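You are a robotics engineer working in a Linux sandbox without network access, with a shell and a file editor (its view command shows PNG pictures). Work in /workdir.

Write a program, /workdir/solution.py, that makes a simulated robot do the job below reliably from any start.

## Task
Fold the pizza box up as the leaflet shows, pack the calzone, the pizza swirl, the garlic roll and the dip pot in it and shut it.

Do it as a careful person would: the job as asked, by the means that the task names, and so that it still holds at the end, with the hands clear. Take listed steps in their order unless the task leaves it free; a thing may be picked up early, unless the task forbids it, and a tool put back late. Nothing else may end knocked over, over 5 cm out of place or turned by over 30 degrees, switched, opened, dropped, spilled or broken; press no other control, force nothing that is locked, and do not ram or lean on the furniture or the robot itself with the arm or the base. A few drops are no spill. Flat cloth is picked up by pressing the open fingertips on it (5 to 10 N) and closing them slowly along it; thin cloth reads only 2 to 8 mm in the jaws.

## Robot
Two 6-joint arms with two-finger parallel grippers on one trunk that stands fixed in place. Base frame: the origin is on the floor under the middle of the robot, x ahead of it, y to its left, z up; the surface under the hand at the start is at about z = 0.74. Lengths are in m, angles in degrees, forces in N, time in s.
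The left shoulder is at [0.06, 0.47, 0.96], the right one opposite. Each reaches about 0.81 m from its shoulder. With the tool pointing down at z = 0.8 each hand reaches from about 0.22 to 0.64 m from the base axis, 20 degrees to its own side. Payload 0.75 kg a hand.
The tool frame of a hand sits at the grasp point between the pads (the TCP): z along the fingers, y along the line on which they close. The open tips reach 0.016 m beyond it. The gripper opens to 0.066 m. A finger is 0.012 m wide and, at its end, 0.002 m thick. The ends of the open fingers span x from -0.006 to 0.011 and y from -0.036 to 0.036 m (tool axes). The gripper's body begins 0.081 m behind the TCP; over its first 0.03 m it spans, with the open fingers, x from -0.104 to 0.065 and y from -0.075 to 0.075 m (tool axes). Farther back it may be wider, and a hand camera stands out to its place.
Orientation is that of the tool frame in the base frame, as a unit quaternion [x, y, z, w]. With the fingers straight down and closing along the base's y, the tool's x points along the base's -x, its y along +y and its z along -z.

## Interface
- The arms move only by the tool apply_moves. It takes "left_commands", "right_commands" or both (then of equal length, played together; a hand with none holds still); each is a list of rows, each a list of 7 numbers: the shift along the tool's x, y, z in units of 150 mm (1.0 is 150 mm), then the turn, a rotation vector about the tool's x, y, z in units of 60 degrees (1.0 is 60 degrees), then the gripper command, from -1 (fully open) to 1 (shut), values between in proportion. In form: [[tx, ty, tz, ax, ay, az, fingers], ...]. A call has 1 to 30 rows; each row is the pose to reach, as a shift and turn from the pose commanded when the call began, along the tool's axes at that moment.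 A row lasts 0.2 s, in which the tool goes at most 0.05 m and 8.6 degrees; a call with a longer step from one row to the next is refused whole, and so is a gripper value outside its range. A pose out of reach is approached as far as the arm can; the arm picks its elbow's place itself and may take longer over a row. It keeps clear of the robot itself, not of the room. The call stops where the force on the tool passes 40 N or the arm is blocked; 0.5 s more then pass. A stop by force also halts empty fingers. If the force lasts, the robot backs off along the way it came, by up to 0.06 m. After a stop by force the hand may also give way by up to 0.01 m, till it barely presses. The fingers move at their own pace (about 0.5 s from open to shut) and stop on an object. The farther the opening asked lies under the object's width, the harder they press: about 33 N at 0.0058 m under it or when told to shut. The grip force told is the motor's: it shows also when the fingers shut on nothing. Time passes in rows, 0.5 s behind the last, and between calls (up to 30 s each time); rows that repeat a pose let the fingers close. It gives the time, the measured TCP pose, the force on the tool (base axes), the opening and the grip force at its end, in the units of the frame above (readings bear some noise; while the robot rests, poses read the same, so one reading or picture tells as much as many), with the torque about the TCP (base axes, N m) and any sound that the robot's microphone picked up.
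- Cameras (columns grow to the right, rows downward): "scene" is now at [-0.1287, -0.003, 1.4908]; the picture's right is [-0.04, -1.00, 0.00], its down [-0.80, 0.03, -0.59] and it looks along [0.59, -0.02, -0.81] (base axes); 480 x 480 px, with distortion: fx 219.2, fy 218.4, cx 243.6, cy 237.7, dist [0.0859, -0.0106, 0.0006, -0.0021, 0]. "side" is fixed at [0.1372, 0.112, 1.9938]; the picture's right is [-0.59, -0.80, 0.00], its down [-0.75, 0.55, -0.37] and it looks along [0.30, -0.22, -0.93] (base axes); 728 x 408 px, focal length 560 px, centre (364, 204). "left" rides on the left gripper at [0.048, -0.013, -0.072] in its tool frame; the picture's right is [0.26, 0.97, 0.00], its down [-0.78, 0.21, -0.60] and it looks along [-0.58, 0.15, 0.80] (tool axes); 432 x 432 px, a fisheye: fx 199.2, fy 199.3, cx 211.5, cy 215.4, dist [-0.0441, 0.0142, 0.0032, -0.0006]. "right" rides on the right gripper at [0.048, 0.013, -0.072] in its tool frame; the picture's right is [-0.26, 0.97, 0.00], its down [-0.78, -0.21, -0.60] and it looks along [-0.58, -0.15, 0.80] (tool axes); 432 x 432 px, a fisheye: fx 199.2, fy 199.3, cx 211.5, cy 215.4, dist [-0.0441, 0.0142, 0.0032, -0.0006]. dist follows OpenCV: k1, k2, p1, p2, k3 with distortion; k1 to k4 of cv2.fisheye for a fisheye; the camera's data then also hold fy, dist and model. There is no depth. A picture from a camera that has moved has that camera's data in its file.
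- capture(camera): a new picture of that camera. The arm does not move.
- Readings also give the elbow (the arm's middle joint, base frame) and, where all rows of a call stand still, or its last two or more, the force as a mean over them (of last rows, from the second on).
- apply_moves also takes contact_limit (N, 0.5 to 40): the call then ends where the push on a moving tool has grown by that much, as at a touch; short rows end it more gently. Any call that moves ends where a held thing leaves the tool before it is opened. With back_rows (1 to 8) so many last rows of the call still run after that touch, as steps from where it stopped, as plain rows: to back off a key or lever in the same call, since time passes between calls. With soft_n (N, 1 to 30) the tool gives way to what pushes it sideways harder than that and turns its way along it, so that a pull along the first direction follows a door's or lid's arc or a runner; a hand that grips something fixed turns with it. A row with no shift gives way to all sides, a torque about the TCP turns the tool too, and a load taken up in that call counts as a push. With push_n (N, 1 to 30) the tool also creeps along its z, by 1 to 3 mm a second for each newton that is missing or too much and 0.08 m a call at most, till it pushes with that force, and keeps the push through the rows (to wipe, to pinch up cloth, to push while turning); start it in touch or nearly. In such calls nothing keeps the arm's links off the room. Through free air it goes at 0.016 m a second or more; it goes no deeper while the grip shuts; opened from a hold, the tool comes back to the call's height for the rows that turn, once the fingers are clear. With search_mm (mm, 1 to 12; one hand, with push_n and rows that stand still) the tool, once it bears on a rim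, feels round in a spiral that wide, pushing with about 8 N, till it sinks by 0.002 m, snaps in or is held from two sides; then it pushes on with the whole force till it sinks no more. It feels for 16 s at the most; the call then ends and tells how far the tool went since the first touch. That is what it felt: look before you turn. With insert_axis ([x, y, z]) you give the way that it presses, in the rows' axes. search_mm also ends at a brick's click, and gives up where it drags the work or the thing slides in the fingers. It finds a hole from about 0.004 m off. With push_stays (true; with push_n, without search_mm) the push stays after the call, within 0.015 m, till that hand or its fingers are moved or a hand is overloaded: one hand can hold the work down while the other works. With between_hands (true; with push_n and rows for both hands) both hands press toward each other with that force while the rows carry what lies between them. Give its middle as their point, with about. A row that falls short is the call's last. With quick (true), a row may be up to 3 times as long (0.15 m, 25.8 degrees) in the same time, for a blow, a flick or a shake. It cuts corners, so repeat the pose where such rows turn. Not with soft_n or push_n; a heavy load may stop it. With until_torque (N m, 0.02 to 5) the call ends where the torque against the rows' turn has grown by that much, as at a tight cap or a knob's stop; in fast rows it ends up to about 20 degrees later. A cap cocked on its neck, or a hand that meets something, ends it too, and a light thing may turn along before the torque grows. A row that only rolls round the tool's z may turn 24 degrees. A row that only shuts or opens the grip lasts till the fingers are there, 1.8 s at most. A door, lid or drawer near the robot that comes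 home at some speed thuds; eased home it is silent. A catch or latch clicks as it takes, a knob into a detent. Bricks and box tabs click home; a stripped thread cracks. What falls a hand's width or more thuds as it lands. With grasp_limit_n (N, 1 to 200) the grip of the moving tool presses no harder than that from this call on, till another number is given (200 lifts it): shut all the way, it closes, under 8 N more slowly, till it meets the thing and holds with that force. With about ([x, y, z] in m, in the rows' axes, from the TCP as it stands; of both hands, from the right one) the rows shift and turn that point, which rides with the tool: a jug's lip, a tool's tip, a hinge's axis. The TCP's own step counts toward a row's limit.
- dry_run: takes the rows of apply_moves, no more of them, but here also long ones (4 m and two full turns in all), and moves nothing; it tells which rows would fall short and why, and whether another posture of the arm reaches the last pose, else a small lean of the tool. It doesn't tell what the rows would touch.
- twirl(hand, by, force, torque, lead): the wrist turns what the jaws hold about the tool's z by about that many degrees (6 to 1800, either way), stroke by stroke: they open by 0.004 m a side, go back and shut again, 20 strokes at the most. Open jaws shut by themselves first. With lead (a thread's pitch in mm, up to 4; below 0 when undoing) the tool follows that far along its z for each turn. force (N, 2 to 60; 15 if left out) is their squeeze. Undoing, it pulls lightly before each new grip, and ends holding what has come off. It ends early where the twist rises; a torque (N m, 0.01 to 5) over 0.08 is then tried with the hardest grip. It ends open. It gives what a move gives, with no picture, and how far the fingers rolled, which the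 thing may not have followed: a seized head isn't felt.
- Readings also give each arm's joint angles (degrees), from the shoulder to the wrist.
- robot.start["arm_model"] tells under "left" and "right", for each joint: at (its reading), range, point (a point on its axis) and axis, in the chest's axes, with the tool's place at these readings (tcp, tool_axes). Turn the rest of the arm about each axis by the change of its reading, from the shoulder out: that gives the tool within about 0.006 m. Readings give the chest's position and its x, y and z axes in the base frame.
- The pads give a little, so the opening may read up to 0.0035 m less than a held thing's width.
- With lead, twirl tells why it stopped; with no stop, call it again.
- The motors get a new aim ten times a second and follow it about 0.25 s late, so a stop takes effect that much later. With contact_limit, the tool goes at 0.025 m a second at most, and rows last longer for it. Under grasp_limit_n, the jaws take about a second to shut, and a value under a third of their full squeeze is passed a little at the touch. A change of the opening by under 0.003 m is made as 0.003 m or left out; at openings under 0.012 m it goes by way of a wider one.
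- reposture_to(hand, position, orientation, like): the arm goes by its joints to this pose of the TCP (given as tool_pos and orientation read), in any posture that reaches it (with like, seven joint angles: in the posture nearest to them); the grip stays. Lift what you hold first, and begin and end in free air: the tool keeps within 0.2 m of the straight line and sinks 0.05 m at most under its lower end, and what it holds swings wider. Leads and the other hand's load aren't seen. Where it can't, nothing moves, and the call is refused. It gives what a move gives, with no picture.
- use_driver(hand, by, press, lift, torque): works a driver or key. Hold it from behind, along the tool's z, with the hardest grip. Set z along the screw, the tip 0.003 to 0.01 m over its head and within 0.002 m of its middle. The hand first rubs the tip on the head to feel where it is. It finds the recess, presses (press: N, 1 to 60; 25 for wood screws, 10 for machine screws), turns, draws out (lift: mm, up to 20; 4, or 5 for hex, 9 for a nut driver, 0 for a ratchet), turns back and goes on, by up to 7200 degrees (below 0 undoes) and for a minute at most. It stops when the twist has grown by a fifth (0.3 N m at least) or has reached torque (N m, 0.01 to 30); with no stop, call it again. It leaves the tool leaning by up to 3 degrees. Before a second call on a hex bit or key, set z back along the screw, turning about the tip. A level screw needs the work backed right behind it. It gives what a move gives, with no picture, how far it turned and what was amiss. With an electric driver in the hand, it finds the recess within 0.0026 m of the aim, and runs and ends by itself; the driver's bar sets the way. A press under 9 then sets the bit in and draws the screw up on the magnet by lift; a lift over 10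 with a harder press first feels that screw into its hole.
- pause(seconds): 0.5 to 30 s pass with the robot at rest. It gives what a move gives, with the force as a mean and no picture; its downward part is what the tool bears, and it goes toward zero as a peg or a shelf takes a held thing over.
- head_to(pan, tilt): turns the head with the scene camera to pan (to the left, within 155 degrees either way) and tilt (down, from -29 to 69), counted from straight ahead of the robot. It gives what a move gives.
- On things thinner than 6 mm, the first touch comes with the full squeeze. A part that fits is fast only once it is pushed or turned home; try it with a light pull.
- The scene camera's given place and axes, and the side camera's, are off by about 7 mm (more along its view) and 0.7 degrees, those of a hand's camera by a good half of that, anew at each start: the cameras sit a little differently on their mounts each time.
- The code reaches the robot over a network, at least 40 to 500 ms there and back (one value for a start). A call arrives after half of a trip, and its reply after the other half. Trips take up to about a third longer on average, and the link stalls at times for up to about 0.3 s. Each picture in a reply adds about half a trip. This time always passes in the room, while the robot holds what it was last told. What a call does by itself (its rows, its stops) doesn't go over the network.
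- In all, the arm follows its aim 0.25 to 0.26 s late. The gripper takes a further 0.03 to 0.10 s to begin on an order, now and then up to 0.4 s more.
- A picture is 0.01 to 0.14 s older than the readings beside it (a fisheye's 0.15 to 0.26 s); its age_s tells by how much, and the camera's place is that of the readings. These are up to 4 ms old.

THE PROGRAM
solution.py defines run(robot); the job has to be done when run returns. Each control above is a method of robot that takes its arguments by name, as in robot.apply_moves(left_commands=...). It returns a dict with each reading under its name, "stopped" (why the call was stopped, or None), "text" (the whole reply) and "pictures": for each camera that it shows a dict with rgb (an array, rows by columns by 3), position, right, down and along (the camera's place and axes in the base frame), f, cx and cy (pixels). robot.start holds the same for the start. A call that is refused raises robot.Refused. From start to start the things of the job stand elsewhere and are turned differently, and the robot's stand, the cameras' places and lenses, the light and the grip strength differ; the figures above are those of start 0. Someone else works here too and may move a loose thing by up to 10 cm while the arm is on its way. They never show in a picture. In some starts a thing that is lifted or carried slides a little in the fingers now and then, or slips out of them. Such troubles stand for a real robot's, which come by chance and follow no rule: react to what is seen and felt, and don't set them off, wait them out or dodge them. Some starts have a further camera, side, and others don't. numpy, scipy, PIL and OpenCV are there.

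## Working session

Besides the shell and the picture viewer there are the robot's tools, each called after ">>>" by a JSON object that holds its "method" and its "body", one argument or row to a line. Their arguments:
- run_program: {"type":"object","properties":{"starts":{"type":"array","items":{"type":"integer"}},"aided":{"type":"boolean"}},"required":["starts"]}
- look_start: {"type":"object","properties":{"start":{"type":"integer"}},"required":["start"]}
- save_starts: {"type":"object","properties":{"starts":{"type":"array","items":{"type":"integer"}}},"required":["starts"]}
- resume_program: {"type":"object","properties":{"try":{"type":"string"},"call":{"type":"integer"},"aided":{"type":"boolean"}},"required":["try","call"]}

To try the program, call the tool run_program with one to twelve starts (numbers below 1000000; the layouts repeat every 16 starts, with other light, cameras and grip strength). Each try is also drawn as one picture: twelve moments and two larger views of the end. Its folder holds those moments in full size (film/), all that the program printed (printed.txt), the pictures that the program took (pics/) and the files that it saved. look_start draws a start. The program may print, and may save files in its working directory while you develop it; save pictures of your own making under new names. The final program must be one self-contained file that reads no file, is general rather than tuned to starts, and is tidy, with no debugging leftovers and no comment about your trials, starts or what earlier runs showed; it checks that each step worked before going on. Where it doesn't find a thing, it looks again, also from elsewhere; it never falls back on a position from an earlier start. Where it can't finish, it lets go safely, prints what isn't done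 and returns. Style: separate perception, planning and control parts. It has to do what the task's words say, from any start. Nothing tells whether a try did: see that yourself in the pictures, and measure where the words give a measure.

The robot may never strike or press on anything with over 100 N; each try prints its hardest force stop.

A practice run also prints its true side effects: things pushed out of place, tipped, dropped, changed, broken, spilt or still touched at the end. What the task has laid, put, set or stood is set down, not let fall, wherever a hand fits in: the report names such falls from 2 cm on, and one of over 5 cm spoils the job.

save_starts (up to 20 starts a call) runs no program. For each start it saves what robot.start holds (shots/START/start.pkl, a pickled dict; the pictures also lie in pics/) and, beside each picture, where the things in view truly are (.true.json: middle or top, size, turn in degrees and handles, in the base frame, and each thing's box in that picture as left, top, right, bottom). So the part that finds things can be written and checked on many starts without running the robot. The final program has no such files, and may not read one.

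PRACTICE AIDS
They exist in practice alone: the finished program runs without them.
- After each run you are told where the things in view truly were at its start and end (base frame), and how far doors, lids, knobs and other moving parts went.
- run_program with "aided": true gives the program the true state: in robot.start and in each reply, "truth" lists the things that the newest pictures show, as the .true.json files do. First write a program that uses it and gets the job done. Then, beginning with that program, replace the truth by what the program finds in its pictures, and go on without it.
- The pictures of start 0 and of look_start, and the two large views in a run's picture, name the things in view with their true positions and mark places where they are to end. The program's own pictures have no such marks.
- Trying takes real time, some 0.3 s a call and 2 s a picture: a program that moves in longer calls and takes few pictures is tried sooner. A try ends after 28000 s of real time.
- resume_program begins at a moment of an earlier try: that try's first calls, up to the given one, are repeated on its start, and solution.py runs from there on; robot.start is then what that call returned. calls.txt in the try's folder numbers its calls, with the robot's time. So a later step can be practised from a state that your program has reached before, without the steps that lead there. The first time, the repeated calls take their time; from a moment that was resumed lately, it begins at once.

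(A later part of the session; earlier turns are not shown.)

```bash
cd /workdir; ls; ls runs; wc -l src/*.py dev/*.py; cat src/geometry.py src/control.py
```

```text
dev
pics
runs
shots
solution.py
src
start0
002_start0
003_start2
004_start2
005_start2
006_start2
007_start0
008_start9
009_start2
010_start2
011_start2
012_start2
013_start2
014_start11
014_start3
014_start9
015_start3
015_start9
016_start9
017_start9
018_start9
019_start9
020_start9
021_start9
022_start9
023_start9
024_start9
025_start9
026_start9
027_start9
   13 src/aided.py
   81 src/box.py
  171 src/control.py
  120 src/geometry.py
   48 src/harness.py
  110 src/skills.py
   40 dev/camlib.py
   50 dev/flatfit.py
   34 dev/kin.py
  105 dev/lib.py
   57 dev/lib0.py
   51 dev/model.py
   19 dev/mont.py
  899 total
import math
from dataclasses import dataclass, field, replace

import cv2
import numpy as np
from scipy.ndimage import map_coordinates
from scipy.spatial.transform import Rotation

# ---------------------------------------------------------------------------
# Geometry. Lengths are in millimetres, angles in degrees, forces in newtons.
# ---------------------------------------------------------------------------

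X, Y, Z = np.eye(3)
TABLE = 740.0


class Failure(Exception):
    """A step that could not be completed."""


def sin(angle):
    return math.sin(math.radians(angle))


def cos(angle):
    return math.cos(math.radians(angle))


def atan2(y, x):
    return math.degrees(math.atan2(y, x))


def norm(vector):
    return float(np.linalg.norm(vector))


def unit(vector):
    return np.asarray(vector, float) / norm(vector)


def turn(vector):
    """Rotation matrix of a rotation vector."""
    angle = math.sqrt(vector[0] ** 2 + vector[1] ** 2 + vector[2] ** 2)
    if angle < 1e-12:
        return np.eye(3)
    x, y, z = vector[0] / angle, vector[1] / angle, vector[2] / angle
    cross = np.array([[0, -z, y], [z, 0, -x], [-y, x, 0]])
    return np.eye(3) + sin(angle) * cross + (1 - cos(angle)) * cross @ cross


def turn_vector(matrix):
    return Rotation.from_matrix(matrix).as_rotvec(degrees=True)


class Frame:
    """A rigid placement: axes as the columns of R, origin p."""

    def __init__(self, R=None, p=None):
        self.R = np.eye(3) if R is None else np.asarray(R, float)
        self.p = np.zeros(3) if p is None else np.asarray(p, float)

    def __matmul__(self, other):
        return Frame(self.R @ other.R, self.R @ other.p + self.p)

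    def __call__(self, points):
        return np.asarray(points, float) @ self.R.T + self.p

    def inverse(self):
        return Frame(self.R.T, -self.R.T @ self.p)

    def shifted(self, shift):
        return Frame(self.R, self.p + shift)

    @staticmethod
    def about(point, vector):
        R = turn(vector)
        return Frame(R, point - R @ point)


class Kinematics:
    """Forward and inverse kinematics of one arm."""

    JOINTS = [0, 1, 3, 4, 5, 6]

    def __init__(self, model, chest):
        self.at = np.array(model["at"])[self.JOINTS]
        self.limits = np.array(model["range"])[self.JOINTS]
        self.points = chest(1000 * np.array(model["point"])[self.JOINTS])
        self.axes = np.array([unit(a) for a in np.array(model["axis"])[self.JOINTS]]) @ chest.R.T
        axes = Rotation.from_matrix(np.array(model["tool_axes"]).T).as_matrix()
        self.tool = chest @ Frame(axes, 1000 * np.array(model["tcp"]))

    def chain(self, q):
        """The tool's frame, and each joint's place and axis."""
        frame, points, axes = Frame(), [], []
        for point, axis, angle in zip(self.points, self.axes, q - self.at):
            points.append(frame(point))
            axes.append(frame.R @ axis)
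            frame = frame @ Frame.about(point, axis * angle)
        return frame @ self.tool, np.array(points), np.array(axes)

    def forward(self, q):
        return self.chain(q)[0]

    def jacobian(self, q):
        """The tool's frame and its change per radian of each joint (metres, radians)."""
        tool, points, axes = self.chain(q)
        return tool, np.vstack([np.cross(axes, (tool.p - points) / 1000).T, axes.T])

    def inverse(self, goal, q):
        """Joint angles near q for this tool frame, and whether they reach it."""
        for _ in range(40):
            tool, J = self.jacobian(q)
            error = np.r_[(goal.p - tool.p) / 1000, np.radians(turn_vector(goal.R @ tool.R.T))]
            if norm(error) < 2e-6:
                break
            step = np.linalg.solve(J.T @ J + 1e-6 * np.eye(6), J.T @ error)
            step *= min(1, 0.3 / np.abs(step).max())
            q = np.clip(q + np.degrees(step), *self.limits.T)
        return q, norm(error) < 5e-4
from geometry import *

# ---------------------------------------------------------------------------
# Control: the arms
# ---------------------------------------------------------------------------

OPEN = 66.0
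TIP_X, TIP_Z = 2.5, 16.0
JOINT_STIFFNESS = np.array([58, 345, 295, 13, 48, 10.0])


def fingertip(side=0, width=0.0):
    """The end of a finger's inner face in the tool frame; side 0 is between the two."""
    return np.array([TIP_X, side * width / 2, TIP_Z])


@dataclass
class Aim:
    """A tool frame, a jaw opening, and the wrench to exert there (about the TCP, N and N m)."""

    frame: Frame
    width: float
    wrench: np.ndarray = field(default_factory=lambda: np.zeros(6))

    @staticmethod
    def tip_at(point, R, width, side=0, force=(0, 0, 0)):
        lever = R @ fingertip(side, width)
        return Aim(Frame(R, point - lever), width, np.r_[force, np.cross(lever / 1000, force)])

    def shifted(self, shift):
        return Aim(self.frame.shifted(shift), self.width)

    def way_to(self, other, step, swing):
        shift, vector = other.frame.p - self.frame.p, turn_vector(other.frame.R @ self.frame.R.T)
        count = max(1, math.ceil(norm(shift) / step), math.ceil(norm(vector) / swing))
        return [Aim(Frame(turn(vector * s) @ self.frame.R, self.frame.p + shift * s),
                    self.width + (other.width - self.width) * s,
                    self.wrench + (other.wrench - self.wrench) * s)
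                for s in np.arange(1, count + 1) / count]


class Arm:
    """One arm, in true coordinates.

    `zero` holds the calibrated errors of the joint readings. Commands lead the wanted joint angles
    by the friction lag of each joint and by the give that the wanted wrench causes.
    """

    def __init__(self, robot, name):
        self.robot, self.name, self.reply = robot, name, robot.start
        chest = Frame(np.array(robot.start["chest axes"]).T, 1000 * np.array(robot.start["chest position"]))
        self.kin = Kinematics(robot.start["arm_model"][name], Frame(p=chest.p))
        self.shoulder = self.kin.points[1]
        self.zero = np.zeros(6)
        self.lag = np.array([[-0.25, -0.95, -0.45, -0.7, -0.35, -0.3], [0.2, 0.45, 0.5, 0.3, 0.2, 0.4]])
        self.restart(self.width)

    def restart(self, width):
        """Take the measured pose as the commanded one."""
        self.commanded = self.reading
        self.wanted = self.joints
        self.lead = np.zeros(6)
        self.aim = Aim(self.frame, width)

    def calibrate(self, zero):
        self.zero = zero
        self.aim = replace(self.aim, frame=self.kin.forward(self.wanted + zero))

    def sensed(self, key):
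        return self.reply[f"{self.name}_{key}"]

    @property
    def reading(self):
        return Frame(Rotation.from_quat(self.sensed("orientation")).as_matrix(),
                     1000 * np.array(self.sensed("tool_pos")))

    @property
    def joints(self):
        return self.kin.inverse(self.reading, np.array(self.sensed("joint angles"))[Kinematics.JOINTS])[0]

    @property
    def frame(self):
        return self.kin.forward(self.joints + self.zero)

    @property
    def width(self):
        return 1000 * self.sensed("grip_width")

    @property
    def force(self):
        return np.array(self.reply.get(f"{self.name}_mean force", self.sensed("ft_force")))

    def tip(self, side=0):
        return self.frame(fingertip(side, self.width))

    def solve(self, path, q=None):
        """The joint readings along a path, or None if the arm cannot follow it."""
        q, angles = (self.wanted if q is None else q) + self.zero, []
        for aim in path:
            before = q
            q, reached = self.kin.inverse(aim.frame, q)
            if not reached or np.abs(q - before).max() > 45:
                return None
            angles.append(q - self.zero)
        return angles

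    def move(self, *aims, step=25, swing=6, hold=1, **options):
        """Go through the aims on straight lines; tells whether the arm got to the end unstopped."""
        path = []
        for aim in aims:
            path += (path[-1] if path else self.aim).way_to(aim, step, swing)
        angles = self.solve(path)
        if angles is None:
            raise Failure(f"the {self.name} arm cannot reach {np.round(aims[-1].frame.p)}")
        return self.play(path, angles, hold, **options)

    def play(self, path, angles, hold, **options):
        rows, self.travel = [], np.zeros(6)
        for aim, q in zip(path, angles):
            change, self.wanted = q - self.wanted, q
            self.travel = np.where(change * self.travel < 0, 0, self.travel) + change
            lag = np.where(change > 0, self.lag[1], self.lag[0])
            self.lead = self.lead + np.clip(np.abs(change) / 0.15, 0, 1) * (lag - self.lead)
            rows.append(self.row(aim))
        self.aim = path[-1]
        return self.send(rows + rows[-1:] * hold, **options)

    def row(self, aim):
        give = np.degrees(self.kin.jacobian(self.wanted + self.zero)[1].T @ aim.wrench / JOINT_STIFFNESS)
        return Aim(self.kin.forward(self.wanted + self.lead + give), aim.width)

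    def send(self, rows, **options):
        steps = []
        for row in rows:
            steps += (steps[-1] if steps else Aim(self.commanded, row.width)).way_to(row, 48, 8.3)
        for first in range(0, len(steps), 30):
            batch, back = steps[first:first + 30], self.commanded.inverse()
            commands = [[*(back @ row.frame).p / 150, *turn_vector((back @ row.frame).R) / 60,
                         float(np.clip(1 - 2 * row.width / OPEN, -1, 1))] for row in batch]
            self.reply = self.robot.apply_moves(**{f"{self.name}_commands": commands}, **options)
            self.commanded = batch[-1].frame
            if self.reply["stopped"]:
                self.restart(batch[-1].width)
                return False
            if "out of reach" in self.reply["text"] and norm(self.reading.p - self.commanded.p) > 15:
                self.restart(batch[-1].width)
                raise Failure(f"the {self.name} arm fell short")
        return True

    def settle(self, tries=2, tolerance=0.8):
        """In free air: learn the lag from the last move and nudge the joints that fell short."""
        lag = self.lead + self.wanted - self.joints
        for i in np.flatnonzero((np.abs(self.travel) > 0.3) & (np.abs(lag) < 2.5)):
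            side = int(self.travel[i] > 0)
            self.lag[side, i] += 0.6 * (lag[i] - self.lag[side, i])
        self.travel = np.zeros(6)
        for _ in range(tries):
            frame = self.frame
            if norm(frame.p - self.aim.frame.p) < tolerance and norm(turn_vector(frame.R @ self.aim.frame.R.T)) < 0.4:
                break
            short = self.wanted - self.joints
            lead = self.lead + short
            lead = np.where(short > 0, np.maximum(lead, self.lag[1]), np.minimum(lead, self.lag[0]))
            self.lead = self.lead + np.clip(np.abs(short) / 0.15, 0, 1) * (lead - self.lead)
            self.send([self.row(self.aim)] * 2)

    def reach(self, *aims, **options):
        done = self.move(*aims, **options)
        if done:
            self.settle()
        return done
```

```bash
cd /workdir; cat src/box.py src/skills.py src/harness.py src/aided.py; cat solution.py
```

```text
from geometry import *

# ---------------------------------------------------------------------------
# The box. Its frame has its origin on the table under the middle of the base,
# x towards the far side wall and y towards the front wall.
# ---------------------------------------------------------------------------

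CARD = 3.0
SPRING_BACK = 17.0


def mirrored(outline):
    return [(-x, y) for x, y in outline][::-1]


def symmetric(half):
    return half + mirrored(half)


@dataclass
class Panel:
    """A panel of the flat blank: where it hinges, which way and how far it extends, its outline."""

    parent: str | None
    hinge: tuple
    outward: tuple
    length: float
    outline: list


def blank_panels():
    side = [(91.5, -93), (139.6, -93), (139.6, 93), (91.5, 93)]
    front_ear = [(94.3, 93), (138.2, 93), (138.2, 133), (128, 152), (94.3, 152)]
    back_ear = [(94.3, -147), (128, -147), (138.2, -129), (138.2, -93), (94.3, -93)]
    wing = [(86.2, -321), (126, -306), (126, -193), (120, -178), (112, -166), (103, -156.5), (94, -151), (86.2, -149)]
    inner = [(87.5, 151.3), (87, 198.5), (67, 198.5), (66, 201.2), (35, 201.2), (34, 198.5)]
    panels = {
        "base": Panel(None, (0, 0), (1, 0), 0, symmetric([(91.5, -96.5), (91.5, 96.5)])),
        "front wall": Panel("base", (0, 96.5), (0, 1), 48.2, symmetric([(92.5, 96.5), (92.5, 144.7)])),
        "wall top": Panel("front wall", (0, 144.7), (0, 1), 6.6, symmetric([(89, 144.7), (89, 151.3)])),
        "inner wall": Panel("wall top", (0, 151.3), (0, 1), 47.2, symmetric(inner)),
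        "back wall": Panel("base", (0, -96.5), (0, -1), 47.5, symmetric([(91.5, -144), (91.5, -96.5)])),
        "lid": Panel("back wall", (0, -144), (0, -1), 184, symmetric([(86.2, -328), (86.2, -144)])),
        "flap": Panel("lid", (0, -328), (0, -1), 39, symmetric([(69, -367), (81, -328)])),
    }
    for end, s, shape in (("far", 1, list), ("near", -1, mirrored)):
        panels[f"{end} side"] = Panel("base", (s * 91.5, 0), (s, 0), 48.1, shape(side))
        panels[f"{end} front ear"] = Panel(f"{end} side", (s * 116, 93), (0, 1), 59, shape(front_ear))
        panels[f"{end} back ear"] = Panel(f"{end} side", (s * 116, -93), (0, -1), 54, shape(back_ear))
        panels[f"{end} wing"] = Panel("lid", (s * 86.2, -250), (s, 0), 39.8, shape(wing))
    return panels


PANELS = blank_panels()


@dataclass
class Box:
    """Where the box is and how far each crease is folded."""

    frame: Frame
    angles: dict = field(default_factory=lambda: {name: 0.0 for name in PANELS if name != "base"})

    def placements(self):
        """For each panel, the frame that carries points of the flat blank to their present places."""
        frames = {"base": self.frame}
        for name, panel in PANELS.items():
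            if panel.parent:
                axis = np.array([panel.outward[1], -panel.outward[0], 0.0])
                frames[name] = frames[panel.parent] @ Frame.about(np.array([*panel.hinge, CARD / 2]), axis * self.angles[name])
        return frames

    def crease(self, name):
        """Frame in the middle of a crease: x along the unfolded panel, z off its parent's inner face."""
        panel = PANELS[name]
        outward = np.array([*panel.outward, 0.0])
        local = Frame(np.c_[outward, np.cross(Z, outward), Z], [*panel.hinge, CARD / 2])
        return self.placements()[panel.parent] @ local

    def folded(self, **angles):
        return Box(self.frame, {**self.angles, **{name.replace("_", " "): a for name, a in angles.items()}})
from control import *
from box import *

DOWN = np.diag([-1.0, 1.0, -1.0])


def pointing(z, y):
    z = unit(z); y = unit(y - z * (y @ z))
    return np.c_[np.cross(y, z), y, z]


class Straddle:
    """The hand astride a crease: the inner finger on the parent panel's side, the outer one on the flap's."""

    def __init__(self, arm, crease, length, outer):
        self.arm, self.crease, self.length, self.outer = arm, crease, length, outer

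    def orientation(self, lean):
        return self.crease.R @ turn(-Y * lean) @ pointing(-Z, self.outer * X)

    def standing(self, inside, lean, width, height=0.0, press=0.0, push=0.0, share=0.0):
        point = self.crease([-inside, 0, CARD / 2 + height])
        aim = Aim.tip_at(point, self.orientation(lean), width, -self.outer, -Z * press * (1 - share))
        force = -push * self.crease.R[:, 0] - Z * press * share
        aim.wrench += np.r_[force, np.cross(aim.frame.R @ fingertip(self.outer, width) / 1000, force)]
        return aim

    def on_flap(self, angle, radius, lean, width, side, press=0.0):
        """One fingertip on its face of the flap (side 1 is the outer one)."""
        point = self.crease(turn(-Y * angle) @ [radius, 0, -side * CARD / 2])
        return Aim.tip_at(point, self.orientation(lean), width, side * self.outer, -Z * press)

    def lever(self, angle, report=lambda: None):
        arm, low = self.arm, angle < 8
        reach = self.length * cos(angle) + CARD / 2 * sin(angle)
        inside = min(18, OPEN - 4 - reach)
        width = reach + inside + 4
        lean = -atan2(CARD, width) if low else -1.5
        press, push, share = 22, 4, 0.3 if angle < 3 else 0
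        grip = 13 if angle < 3 else 11
        arm.reach(self.standing(inside, lean, width, 12 + self.length * sin(angle)))
        arm.reach(self.standing(inside, lean, width, 6), step=10)
        arm.move(self.standing(inside, lean, width), self.standing(inside, lean, width, -1, press, 0, share), step=3, hold=3)
        press *= np.clip(28 / max(arm.force[2], 1), 0.9, 1.6)
        floor = self.length + 1 if low else 20
        clamp = self.standing(inside, lean, width, -1, press, push, share)
        arm.move(replace(clamp, width=floor), hold=5, grasp_limit_n=grip); report()
        inside = min(inside, -self.crease.inverse()(arm.tip(-self.outer))[0])
        for lean in np.arange(0, 32.6, 2.5 if low else 4):
            press += -2.5 if norm(arm.force) > 30 else 2 if arm.force[2] < 18 else 0
            aim = self.standing(inside, lean, arm.width, -1, press, push)
            ok = arm.move(replace(aim, width=floor), swing=1.3 if low else 2, hold=0); report()
            if not ok or arm.width < floor + 0.7:
                break
        width = min(OPEN, max(arm.width + 14, 50))
        arm.move(self.standing(inside, lean, arm.width, 1), hold=0)
        arm.move(self.standing(inside, lean, width, 2), self.standing(inside, lean / 2, width, 8), step=4, hold=0)
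        arm.move(self.standing(inside, 0, width, 15 + self.length))

    def pinch(self, angle, depth, lean):
        arm, radius = self.arm, self.length - depth
        gap = lambda a: CARD + depth * sin(abs(90 + lean - a))
        around = self.on_flap(angle, radius, lean, gap(angle) + 20, -1)
        around = around.shifted(-10 * self.outer * around.frame.R[:, 1])
        arm.reach(around.shifted(-around.frame.R[:, 2] * (depth + 15)))
        arm.reach(around, step=12)
        closing = [self.on_flap(a, radius, lean, gap(a) + 4, -1) for a in np.linspace(angle, 90 + lean, 5)]
        arm.move(*closing, replace(self.on_flap(90 + lean, radius, lean, CARD, -1), width=0), hold=3, grasp_limit_n=200)

    def swing(self, angles, depth, most_lean, press):
        way = []
        for angle in angles:
            lean = min(angle - 90, most_lean)
            gap = depth * sin(angle - 90 - lean)
            aim = self.on_flap(angle, self.length - depth, lean, CARD + gap, 1, press)
            way.append(aim if gap > 2 else replace(aim, width=0))
        return self.arm.move(*way)


def outward(arm, point, tilt, roll=0.0):
    """The tool in the arm's own plane, tilted so that it points away from the shoulder."""
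    away = point - arm.shoulder
    return turn(Z * atan2(away[1], away[0])) @ turn(-Y * tilt) @ DOWN @ turn(Z * roll)


def least_tilt(arm, point, tilts=range(0, 61, 5)):
    """The smallest outward tilt with which the arm reaches the point without stretching out."""
    for tilt in tilts:
        wrist = point - outward(arm, point, tilt)[:, 2] * 216
        if norm(wrist - arm.shoulder) < 555:
            return tilt
    raise Failure(f"the {arm.name} arm cannot reach {np.round(point)}")


def hold_down(arm, point, press=10, tilt=0):
    R = outward(arm, point, max(tilt, least_tilt(arm, point)))
    arm.move(Aim.tip_at(point + Z * 70, R, 0))
    arm.reach(Aim.tip_at(point + Z * 8, R, 0))
    arm.move(Aim.tip_at(point, R, 0), Aim.tip_at(point, R, 0, force=-Z * press), step=3, hold=2)


def lift_off(arm, height=70):
    arm.move(replace(arm.aim.shifted(Z * 3)), arm.aim.shifted(Z * height))


def ear_aim(crease, up, parity, angle, along, height, width, press=0.0):
    """The jaws on both faces of an ear, pointing down its crease. `up` tells which way of the crease's y is up."""
    R = crease.R @ turn(-Y * angle)
    point = crease.p + R @ [along, up * (height - 24.5), 0]
    return Aim.tip_at(point, R @ pointing(-up * Y, parity * Z), width, force=-Z * press)
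import pickle, time, os, sys
from geometry import *
np.set_printoptions(precision=1,suppress=True,linewidth=200)
CAL={9:dict(right=([-0.54,-0.44,0.73,1.77,-0.61,-4.25],[-8.59,-4.99,6.49,-0.28,-0.01,-0.03]),left=([-0.53,-0.06,0.13,0.78,0.65,1.22],[5.79,0.39,-4.85,-0.53,-0.04,-0.1])),
     3:dict(right=([0.63,0.14,0.25,-1.82,-0.63,4.88],[4.2,0.44,-6.61,0.12,-0.7,0.15]),left=([1.49,0.87,-0.95,-3.57,-0.87,-0.87],[3.47,1.76,-4.98,-0.38,0.15,0.3]))}
SHORT={'right side':'nS','left side':'fS','right front ear':'nFE','left front ear':'fFE','right back ear':'nBE','left back ear':'fBE','front wall':'FW','wall top':'WT','inner wall':'IW','back wall':'BW','lid':'LID','right lid wing':'nW','left lid wing':'fW','lid flap':'FL'}
class Spy:
    def __init__(s,robot,calls=0):
        s.r=robot; s.start=robot.start; s.Refused=robot.Refused; s.calls=calls; s.truth={}; s.log=[]; s.t0=time.time(); s.clock=0; s.note('start',{},robot.start)
    def note(s,name,kw,r):
        for t in r.get('truth') or []: s.truth[t['name'].replace('pizza box ','')]=t
        s.clock=r.get('clock',s.clock); s.log.append((s.calls,name,kw,r))
        if r.get('stopped'): print('STOP',s.calls,r['stopped'][:110])
        for l in r.get('text','').split('\n'):
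            if any(k in l for k in('sound','heard','short','clear of')): print('  TEXT',s.calls,l[:200])
    def __getattr__(s,name):
        if name.startswith('__'): raise AttributeError(name)
        def f(**kw):
            r=getattr(s.r,name)(**kw); s.calls+=1; s.note(name,kw,r); return r
        return f
    def state(s):
        t=s.truth.get('pizza box')
        if not t: return ''
        return ' '.join('%s=%.0f'%(SHORT.get(n,n),t['now']) for n,t in s.truth.items() if 'now' in t and abs(t['now'])>0.9)+' box %d %d %d yaw %d tilt %d'%(*[round(1000*v) for v in t['centre']],(t['yaw']+360)%360-180,t['tilt'])
    def show(s,tag,a=None):
        x=''
        if a: f=a.frame; x='%s e%s r%s F%s w%.1f/%.0f'%(a.name[0],f.p-a.aim.frame.p,turn_vector(f.R@a.aim.frame.R.T),np.round(a.force).astype(int),a.width,a.sensed('finger_force'))
        print('%d t%.0f %s'%(s.calls,s.clock,tag),x,'|',s.state())
    def save(s):
        pickle.dump(s.log,open('log.pkl','wb')); print('wall',round(time.time()-s.t0))
class P(pickle.Pickler):
    def persistent_id(s,o): return 'robot' if isinstance(o,Spy) else None
class U(pickle.Unpickler):
    def persistent_load(s,i): return s.spy
def checkpoint(spy,job,name):
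    P(open(f'ck_{name}.pkl','wb')).dump((spy.calls,spy.truth,job)); print('CK',name,spy.calls)
def restore(spy,path):
    u=U(open(path,'rb')); u.spy=spy; spy.calls,truth,job=u.load(); spy.truth={**truth,**spy.truth}; return job
def adopt(robot,start,calls):
    from control import Arm
    st=pickle.load(open(f'/workdir/shots/{start}/start.pkl','rb'))
    spy=Spy(robot,calls); spy.start={**st,**robot.start,'arm_model':st['arm_model']}
    A={h:Arm(spy,h) for h in('left','right')}
    for h,a in A.items():
        a.calibrate(np.array(CAL[start][h][0])); c=a.commanded
        a.reply=spy.reposture_to(hand=h,position=list(c.p/1000),orientation=list(Rotation.from_matrix(c.R).as_quat()),like=list(a.sensed('joint angles')))
    spy.capture(camera='side')
    return spy,A['left'],A['right']
from box import *
from harness import *
TN={'near side':'right side','far side':'left side','near front ear':'right front ear','far front ear':'left front ear','near back ear':'right back ear','far back ear':'left back ear','near wing':'right lid wing','far wing':'left lid wing','flap':'lid flap'}
def now(spy,name): return spy.truth.get(TN.get(name,name),{}).get('now',0.)
def truebox(spy):
    t=spy.truth['pizza box']; c=1000*np.array(t['centre']); yaw=t['yaw']+180
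    fresh={x['name'].replace('pizza box ',''):x for x in spy.log[-1][3].get('truth') or []}
    a,b=[fresh.get(n) for n in('right side','left side')]
    if a and b:
        d=np.array(b['pivot'])-a['pivot']; y2=atan2(d[1],d[0]); yaw+=np.clip((y2-yaw+180)%360-180,-.5,.5)
    b=Box(Frame(turn(Z*yaw),[c[0],c[1],TABLE]))
    for n in b.angles: b.angles[n]=now(spy,n)
    return b
import sys; sys.path.insert(0,'/workdir/src')
from skills import *
from aided import *
def ear(spy,arm,name,goal,wait):
    b=truebox(spy); c=b.crease(name); up=np.sign(c.R[2,1]); a0=b.angles[name]; along=PANELS[name].length-17; best=None
    for par in (1,-1):
        path=arm.aim.way_to(ear_aim(c,up,par,a0,along,80,20),25,6)+[ear_aim(c,up,par,a,along,27,0) for a in np.arange(a0,goal,6)]
        q=arm.solve(path)
        if q is not None:
            m=np.abs(np.array(q)[:,5]).max()
            if best is None or m<best[0]: best=(m,par)
    par=best[1]; E=lambda a,h,w,p=0: ear_aim(c,up,par,a,along,h,w,p)
    arm.move(E(a0,110,20),swing=8); arm.reach(E(a0,56,20)); arm.reach(E(a0,27,20),step=12)
    arm.move(E(a0,27,0),hold=4,grasp_limit_n=200); spy.show('pinched '+name,arm); last=a0
    for g in (90,140,goal):
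        arm.move(*[E(a,27,0,2) for a in np.arange(last,g+.1,(g-last)/math.ceil((g-last)/7))[1:]],swing=8); spy.show('at %d'%g,arm); last=g
    if wait: arm.reply=spy.pause(seconds=wait)
    arm.move(*[E(a,27,0) for a in np.linspace(goal,86,12)[1:]],swing=8)
    arm.move(E(86,27,16),hold=2); arm.move(E(86,110,16)); spy.show('left',arm)
def run(robot):
    spy=Spy(robot); Lf,R=restore(spy,'/workdir/runs/026_start9/ck_c.pkl'); spy.capture(camera='side')
    R.move(R.aim.shifted(Z*50))
    b=truebox(spy); hold_down(Lf,b.frame([50,178,3]),10,25); spy.show('hold',Lf)
    ear(spy,R,'near back ear',160,0)
    ear(spy,R,'far back ear',165,0)
    ear(spy,R,'near front ear',165,5)
    lift_off(Lf,30); b=truebox(spy); hold_down(Lf,b.frame([-50,178,3]),10,25); spy.show('hold',Lf)
    ear(spy,R,'far front ear',170,0)
    lift_off(Lf,100)
    checkpoint(spy,(Lf,R),'a')
    spy.capture(camera='side')
    spy.save()
```

View /workdir/start0/pics/000_side.png

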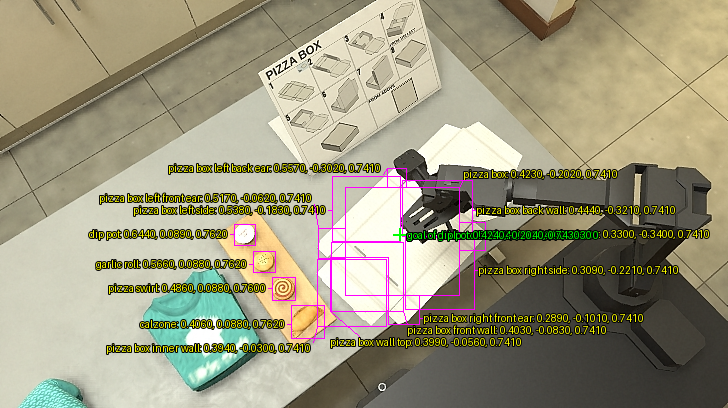

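```bash
cd /workdir; ls runs/026_start9 runs/026_start9/film runs/027_start9; ls shots/9 shots/9/pics; cat dev/flatfit.py dev/camlib.py dev/model.py; nproc; free -g
```

```text
runs/026_start9:
calls.txt
ck_a.pkl
ck_b.pkl
ck_c.pkl
film
film.png
log.pkl
pics
printed.txt
solution.py

runs/026_start9/film:
00_177s.png
01_187s.png
02_209s.png
03_221s.png
04_246s.png
05_261s.png
06_290s.png
07_306s.png
08_341s.png
09_360s.png
10_401s.png
11_414s.png

runs/027_start9:
calls.txt
film
film.png
pics
printed.txt
solution.py
shots/9:
pics
start.pkl

shots/9/pics:
000_left.json
000_left.png
000_left.true.json
000_right.json
000_right.png
000_right.true.json
000_scene.json
000_scene.png
000_scene.true.json
000_side.json
000_side.png
000_side.true.json
import numpy as np, cv2
from kin import *
from camlib import project
from model import *
from scipy.ndimage import map_coordinates
HALF=[(0,198.5),(34,198.5),(35,201.2),(66,201.2),(67,198.5),(87,198.5),(87.5,153),None,(94.3,152),(128,152),(138.2,133),(138.2,93),None,(139.6,93),(139.6,-93),None,(138.2,-93),(138.2,-129),(128,-147),(100,-147),None,(103,-156.5),(112,-166),(120,-178),(126,-193),(126,-306),(88,-320),None,(81,-328),(69,-367),(0,-367)]
def samples(step=4):
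    P=[];T=[];K=[]
    def add(a,b,k):
        a=np.array(a,float);b=np.array(b,float);L=np.linalg.norm(b-a)
        if L<5: return
        n=max(1,int(L/step))
        for s in (np.arange(n)+.5)/n:
            p=a+(b-a)*s;t=(b-a)/L
            P.append(p);T.append(t);K.append(k)
            P.append(p*[-1,1]);T.append(t*[1,-1]);K.append(k)
    for a,b in zip(HALF,HALF[1:]):
        if a and b: add(a,b,0)   # card lies to the right of the way
    add((93.4,95),(93.4,143),1); add((93,-95),(93,-143),1)
    return np.c_[np.array(P)*MM,np.full(len(P),T2)],np.c_[T,np.zeros(len(T))],np.array(K)
S=samples()
def moved(pic,x):
    R=rv(x[3:]); c=dict(pic); c['position']=np.array(pic['position'])+x[:3]
    for k in ('right','down','along'): c[k]=R@np.array(pic[k])
    return c
def fit(pic,Rb,tb,x0=None,ranges=(14,10,7,4,3,2.5,2.5)):
    g=pic['rgb'].astype(np.float32).mean(2)
    dark=cv2.dilate(cv2.morphologyEx((g<70).astype(np.uint8),cv2.MORPH_OPEN,np.ones((5,5),np.uint8)),np.ones((9,9),np.uint8)) if pic.get('model')=='fisheye' else np.zeros(g.shape,np.uint8)
    g=cv2.GaussianBlur(g,(0,0),0.7)
    P=S[0]@Rb.T+tb; T=S[1]@Rb.T; N=np.cross(T,[0,0,1.]); K=S[2]
    x=np.zeros(6) if x0 is None else x0.copy()
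    for r in ranges:
        c=moved(pic,x); uv=project(c,P); t=project(c,P+T*1e-3)-uv; t/=np.linalg.norm(t,axis=1)[:,None]
        n=np.c_[-t[:,1],t[:,0]]; n*=np.sign(((project(c,P+N*1e-3)-uv)*n).sum(1))[:,None]
        s=np.arange(-r-2,r+2.01,0.5); Q=uv[:,None]+n[:,None]*s[None,:,None]
        I=map_coordinates(g,[Q[...,1],Q[...,0]],order=1,cval=0); D=map_coordinates(dark,[Q[...,1],Q[...,0]],order=0,cval=1)
        resp=np.where(K[:,None]==0,I[:,5:-3]-I[:,3:-5],np.minimum(I[:,8:],I[:,:-8])-I[:,4:-4])*(D[:,4:-4]==0); ss=s[4:-4]
        j=np.argmax(resp*np.exp(-0.5*(ss/r)**2),1); i=np.arange(len(j)); jj=np.clip(j,1,len(ss)-2)
        a,b_,c_=resp[i,jj-1],resp[i,jj],resp[i,jj+1]
        d=ss[jj]+0.5*np.clip(0.5*(a-c_)/np.minimum(a-2*b_+c_,-1e-6),-1,1)
        ok=(b_>4)&(j==jj)&(D[:,len(s)//2]==0)&((P-c['position'])@c['along']>0)
        J=np.stack([((project(moved(pic,x+e*1e-5),P)-uv)*n).sum(1)/1e-5 for e in np.eye(6)],1)[ok]; d=d[ok]
        W=np.diag(1/np.array([.01]*3+[.05]*3)**2); dx=np.zeros(6)
        for _ in range(8):
            e=d-J@dx; w=1/(1+(e/max(0.4,r/5))**2)
            dx=np.linalg.solve(J.T@(J*w[:,None])+W,J.T@(w*d)-W@x)
        x+=dx
    e=d-J@dx
    global LAST; good=np.abs(e)<0.8; LAST=(P[ok][good],(uv[ok]+n[ok]*d[:,None])[good],n[ok][good])
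    return x,ok.sum(),np.median(np.abs(e))
import numpy as np, cv2, json
from PIL import Image
def load(path):
    d=json.load(open(path.replace('.png','.json')))
    d['rgb']=np.array(Image.open(path).convert('RGB'))
    return d
def project(c,P):
    P=np.asarray(P,float); sh=P.shape[:-1]
    Q=(P.reshape(-1,3)-np.array(c['position']))@np.array([c['right'],c['down'],c['along']]).T
    m=c.get('model'); f=c['f']; fy=c.get('fy',f)
    if m=='fisheye':
        r=np.hypot(Q[:,0],Q[:,1])+1e-12; th=np.arctan2(r,Q[:,2]); k=c['dist']
        td=th*(1+k[0]*th**2+k[1]*th**4+k[2]*th**6+k[3]*th**8)
        x=Q[:,0]/r*td; y=Q[:,1]/r*td
    else:
        x=Q[:,0]/Q[:,2]; y=Q[:,1]/Q[:,2]
        if m=='radial':
            k1,k2,p1,p2,k3=c['dist']; r2=x*x+y*y; g=1+k1*r2+k2*r2**2+k3*r2**3
            x,y=x*g+2*p1*x*y+p2*(r2+2*x*x), y*g+p1*(r2+2*y*y)+2*p2*x*y
    return np.stack([f*x+c['cx'],fy*y+c['cy']],-1).reshape(sh+(2,))
def rectify(c,centre,yaw,z,ur,vr,res):
    # columns: -v ; rows: -u
    u=np.arange(ur[1],ur[0],-res); v=np.arange(vr[1],vr[0],-res)
    U,V=np.meshgrid(u,v,indexing='ij')
    cs,sn=np.cos(yaw),np.sin(yaw)
    P=np.stack([centre[0]+cs*U-sn*V,centre[1]+sn*U+cs*V,np.full_like(U,z)],-1)
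    m=project(c,P).astype(np.float32)
    return cv2.remap(c['rgb'],m[...,0],m[...,1],cv2.INTER_CUBIC)
def rays(c,uv):
    uv=np.asarray(uv,float).reshape(-1,2); f=c['f']; fy=c.get('fy',f)
    x=(uv[:,0]-c['cx'])/f; y=(uv[:,1]-c['cy'])/fy
    if c.get('model')=='fisheye':
        td=np.hypot(x,y)+1e-12; th=td.copy(); k=c['dist']
        for _ in range(8): th=td/(1+k[0]*th**2+k[1]*th**4+k[2]*th**6+k[3]*th**8)
        d=np.c_[x/td*np.sin(th),y/td*np.sin(th),np.cos(th)]
    else:
        if c.get('model')=='radial':
            p=cv2.undistortPoints(np.c_[x,y][:,None],np.eye(3),np.array(c['dist'],float))[:,0]; x,y=p.T
        d=np.c_[x,y,np.ones_like(x)]
    return d@np.array([c['right'],c['down'],c['along']])
import numpy as np, cv2
from kin import *
from camlib import project
T2=0.0015
def mir(poly): return [(-u,v) for u,v in poly][::-1]
def sym(half): return list(half)+mir(half)
MM=1e-3
# name: parent, hinge point, axis, outline (mm, counter-clockwise)
_side=[(91.5,-93),(139.6,-93),(139.6,93),(91.5,93)]
_fear=[(94.3,93),(138.2,93),(138.2,133),(128,152),(94.3,152)]
_bear=[(94.3,-147),(128,-147),(138.2,-129),(138.2,-93),(94.3,-93)]
_wing=[(86.2,-321),(126,-306),(126,-193),(120,-178),(112,-166),(103,-156.5),(94,-151),(86.2,-149)]
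PANELS={
 'base':(None,None,None,sym([(91.5,-96.5),(91.5,96.5)])),
 'left side':('base',(91.5,0),(0,-1),_side),
 'right side':('base',(-91.5,0),(0,1),mir(_side)),
 'left front ear':('left side',(0,93),(1,0),_fear),
 'right front ear':('right side',(0,93),(1,0),mir(_fear)),
 'left back ear':('left side',(0,-93),(-1,0),_bear),
 'right back ear':('right side',(0,-93),(-1,0),mir(_bear)),
 'front wall':('base',(0,96.5),(1,0),sym([(92.5,96.5),(92.5,144.7)])),
 'wall top':('front wall',(0,144.7),(1,0),sym([(89,144.7),(89,151.3)])),
 'inner wall':('wall top',(0,151.3),(1,0),sym([(87.5,151.3),(87,198.5),(67,198.5),(66,201.2),(35,201.2),(34,198.5)])),
 'back wall':('base',(0,-96.5),(-1,0),sym([(91.5,-144),(91.5,-96.5)])),
 'lid':('back wall',(0,-144),(-1,0),sym([(86.2,-328),(86.2,-144)])),
 'left lid wing':('lid',(86.2,0),(0,-1),_wing),
 'right lid wing':('lid',(-86.2,0),(0,1),mir(_wing)),
 'flap':('lid',(0,-328),(-1,0),sym([(69,-367),(81,-328)])),
}
SLOT=[(33,88.5),(69,88.5),(69,92.8),(33,92.8)]
def frames(ang):
    F={}
    for n,(par,hp,ax,poly) in PANELS.items():
        if par is None: F[n]=(np.eye(3),np.zeros(3)); continue
        R,t=F[par]; p=np.r_[hp,0]*MM; Rl=rv(np.r_[ax,0]*np.radians(ang.get(n,0.)))
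        F[n]=(R@Rl,t+R@(p-Rl@p))
    return F
def draw(pic,Rb,tb,ang,scale=2,w=T2,col=(255,0,0),img=None):
    if img is None: img=cv2.resize(pic['rgb'],None,fx=scale,fy=scale,interpolation=cv2.INTER_CUBIC)
    F=frames(ang)
    polys=[(n,P[3]) for n,P in PANELS.items()]+[('base',SLOT),('base',mir(SLOT))]
    for n,poly in polys:
        P=np.array(poly)*MM; pts=[]
        for a,b in zip(P,np.roll(P,-1,0)):
            k=max(2,int(np.linalg.norm(b-a)/0.003)); pts.append(a+(b-a)*np.arange(k)[:,None]/k)
        P=np.vstack(pts); P=np.c_[P,np.full(len(P),w)]
        W=(P@F[n][0].T+F[n][1])@Rb.T+tb
        d=W-pic['position']; ok=d@np.array(pic['along'])>0.3*np.linalg.norm(d,axis=1)
        for x,y in (project(pic,W[ok])+0.5)*scale-0.5:
            if 0<=x<img.shape[1]-1 and 0<=y<img.shape[0]-1: img[int(round(y)),int(round(x))]=col; img[int(round(y))+1,int(round(x))]=col
    return img
2
               total        used        free      shared  buff/cache   available
Mem:               3           0           3           0           0           3
Swap:              0           0           0
```

```bash
cd /workdir; cat runs/026_start9/solution.py; cat runs/026_start9/printed.txt | tail -60; ls pics /tmp/*.png /tmp/*.py
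```

```text
import sys; sys.path.insert(0,'/workdir/src')
from skills import *
from aided import *
def levers(spy,arm,name,outer,goal=44):
    for k in range(6):
        b=truebox(spy); ang=b.angles[name]
        if ang>goal: return
        s=Straddle(arm,b.crease(name),PANELS[name].length,outer); out=[]
        s.lever(ang,lambda: out.append('%.0f:%.0f/%.0f/%.0f'%(now(spy,name),arm.width,arm.sensed('finger_force'),norm(arm.force))))
        print('   ',' '.join(out)); spy.show('lever '+name)
    raise Failure('lever')
def over(spy,arm,name,outer,goal,place,depth=20,most=55):
    b=truebox(spy); s=Straddle(arm,b.crease(name),PANELS[name].length,outer)
    s.pinch(b.angles[name],depth,-12); spy.show('pinched',arm)
    s.crease=Box(place,b.angles).crease(name)
    s.swing([85],depth,most,0); spy.show('placed',arm)
    last=85
    for a in (105,120,135,145,goal):
        s.swing(np.linspace(last,a,4)[1:],depth,most,4+(a-78)/8); spy.show('over %d'%a,arm); last=a
    s.swing(np.linspace(last,86,10)[1:],depth,most,2)
    arm.move(replace(arm.aim,width=24),hold=2); arm.move(arm.aim.shifted(Z*40)); spy.show('left',arm)
def run(robot):
    spy,Lf,R=adopt(robot,9,177)
    place=Frame(turn(Z*0),[385,-190,TABLE])
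    over(spy,R,'far side',-1,155,place)
    checkpoint(spy,(Lf,R),'a')
    levers(spy,R,'near side',1)
    checkpoint(spy,(Lf,R),'b')
    over(spy,R,'near side',1,160,Frame(turn(Z*0),[370,-190,TABLE]))
    checkpoint(spy,(Lf,R),'c')
    spy.save()
187 t289 pinched r e[-0.3 -2.1 -5.4] r[-0.5  0.7 -0.6] F[11  6 -2] w2.0/30 | fS=76 nS=5 fW=6 box 366 -150 741 yaw -23 tilt 0
188 t290 placed r e[ 0.1 -1.9 -2. ] r[-0.5 -0.2  0. ] F[-6 -3  2] w2.0/30 | fS=83 nS=5 fW=6 box 387 -189 743 yaw 0 tilt 1
189 t292 over 105 r e[-0.9 -3.9 -5. ] r[-0.6  1.  -1. ] F[8 5 3] w2.0/30 | fS=103 nS=5 fW=6 box 383 -190 741 yaw -1 tilt 0
190 t294 over 120 r e[-1.7 -3.9 -4.3] r[ 0.3  1.  -1.5] F[7 4 2] w2.0/30 | fS=119 nS=5 fW=6 box 382 -190 741 yaw -1 tilt 0
191 t295 over 135 r e[-1.5 -3.6 -3.6] r[ 1.   1.3 -1.7] F[ 4  1 11] w2.0/30 | fS=134 nS=5 fW=6 box 381 -190 741 yaw -1 tilt 0
192 t297 over 145 r e[ 0.4 -3.4 -1.5] r[ 1.   1.4 -1.9] F[ 4  0 17] w2.0/30 | fS=140 fBE=-6 fFE=-6 nS=5 fW=6 box 381 -190 741 yaw -1 tilt 0
193 t298 over 155 r e[ 1.9 -3.6  0.4] r[ 1.7  1.2 -2.3] F[ 5  0 18] w8.8/7 | fS=142 fBE=-12 fFE=-12 nS=5 fW=6 box 381 -190 741 yaw -1 tilt 0
196 t306 left r e[-3.3 -1.9 -9.9] r[-0.8  1.2  0.3] F[ 0  0 -6] w23.8/0 | fS=79 fBE=-1 fFE=-1 nS=5 fW=6 box 384 -191 742 yaw 0 tilt 0
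CK a 196
    5:62/9/26 9:62/9/30 12:62/9/30 14:61/9/31 17:61/9/29 20:61/9/28 23:60/9/31 26:60/10/31 29:60/9/28 32:60/9/28 35:59/9/29 37:59/8/31 40:58/9/27 44:58/9/31 47:57/9/29
221 t343 lever near side  | fS=79 fBE=-1 fFE=-1 nS=21 fW=6 nW=10 box 390 -187 742 yaw 3 tilt 0
    21:60/9/23 24:59/9/26 30:58/9/28 36:57/9/29 41:56/9/31 46:55/9/33 51:54/9/32 56:53/9/30 62:51/8/31 67:50/9/30
241 t373 lever near side  | fS=79 fBE=-1 fFE=-1 nS=33 fW=6 nW=10 box 404 -186 741 yaw 4 tilt 0
    42:51/6/22 53:45/4/24 70:35/5/23 90:21/2/23 94:20/0/33
254 t391 lever near side  | fS=78 fBE=-1 fFE=-1 nS=47 fW=6 nW=10 box 422 -183 742 yaw 4 tilt 0
CK b 254
261 t401 pinched r e[-1.3 -1.8  0.1] r[-0.2  0.3 -0.2] F[-6 -6  2] w5.1/6 | fS=78 fBE=-1 fFE=-1 nS=63 fW=6 nW=10 box 432 -183 741 yaw 4 tilt 0
262 t402 placed r e[-1.5  0.4  1.2] r[-0.   0.1  0.2] F[ 4  7 -5] w5.4/7 | fS=78 fBE=-1 fFE=-1 nS=69 fW=6 nW=10 box 380 -187 742 yaw 1 tilt 0
263 t404 over 105 r e[ 5.9 -0.3  2.6] r[ 0.4 -0.9  0.5] F[-3 -3 11] w2.0/30 | fS=78 fBE=-1 fFE=-1 nS=102 fW=6 nW=10 box 378 -188 741 yaw 1 tilt 0
264 t406 over 120 r e[ 7.4 -0.   2.4] r[ 0.3 -1.9  0.6] F[-3 -1 16] w2.0/29 | fS=78 fBE=-1 fFE=-1 nS=118 fW=6 nW=10 box 378 -188 741 yaw 1 tilt 0
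265 t407 over 135 r e[ 8.7 -0.1  1.9] r[-0.  -2.7  0.8] F[-2  1 18] w2.0/30 | fS=78 fBE=-1 fFE=-1 nS=134 fW=6 nW=10 box 378 -188 741 yaw 1 tilt 0
266 t409 over 145 r e[7.9 0.1 3.3] r[ 0.  -3.3  1.2] F[-3  1 24] w2.0/30 | fS=78 fBE=-1 fFE=-1 nS=141 fW=6 nBE=-6 nFE=-6 nW=10 box 378 -188 741 yaw 1 tilt 0
267 t411 over 160 r e[ 2.5 -4.3  1.5] r[-1.  -2.1  2.2] F[-12  -6  29] w12.2/12 | fS=78 fBE=-1 fFE=-1 nS=145 fW=6 nBE=-18 nFE=-18 nW=10 box 378 -190 741 yaw 1 tilt 0
STOP 268 stopped in row 2 (right hand): the force on the tool passed its limit at 41 N (the readings are from after the
270 t414 left r e[2.2 1.6 2.6] r[ 0.3 -0.8  0.1] F[10  7 -5] w24.5/0 | fS=78 fBE=-1 fFE=-1 nS=81 fW=6 nBE=-5 nFE=-5 nW=10 box 403 -192 741 yaw -2 tilt 0
CK c 270
wall 77
/tmp/a.png
/tmp/b.png
/tmp/c1.py
/tmp/c2.py
/tmp/e.py
/tmp/k.py
/tmp/m.png
/tmp/r002.png
/tmp/r005.png
/tmp/r007.png
/tmp/r010.png
/tmp/scene.png
/tmp/side0.png
/tmp/side1.png

pics:
```

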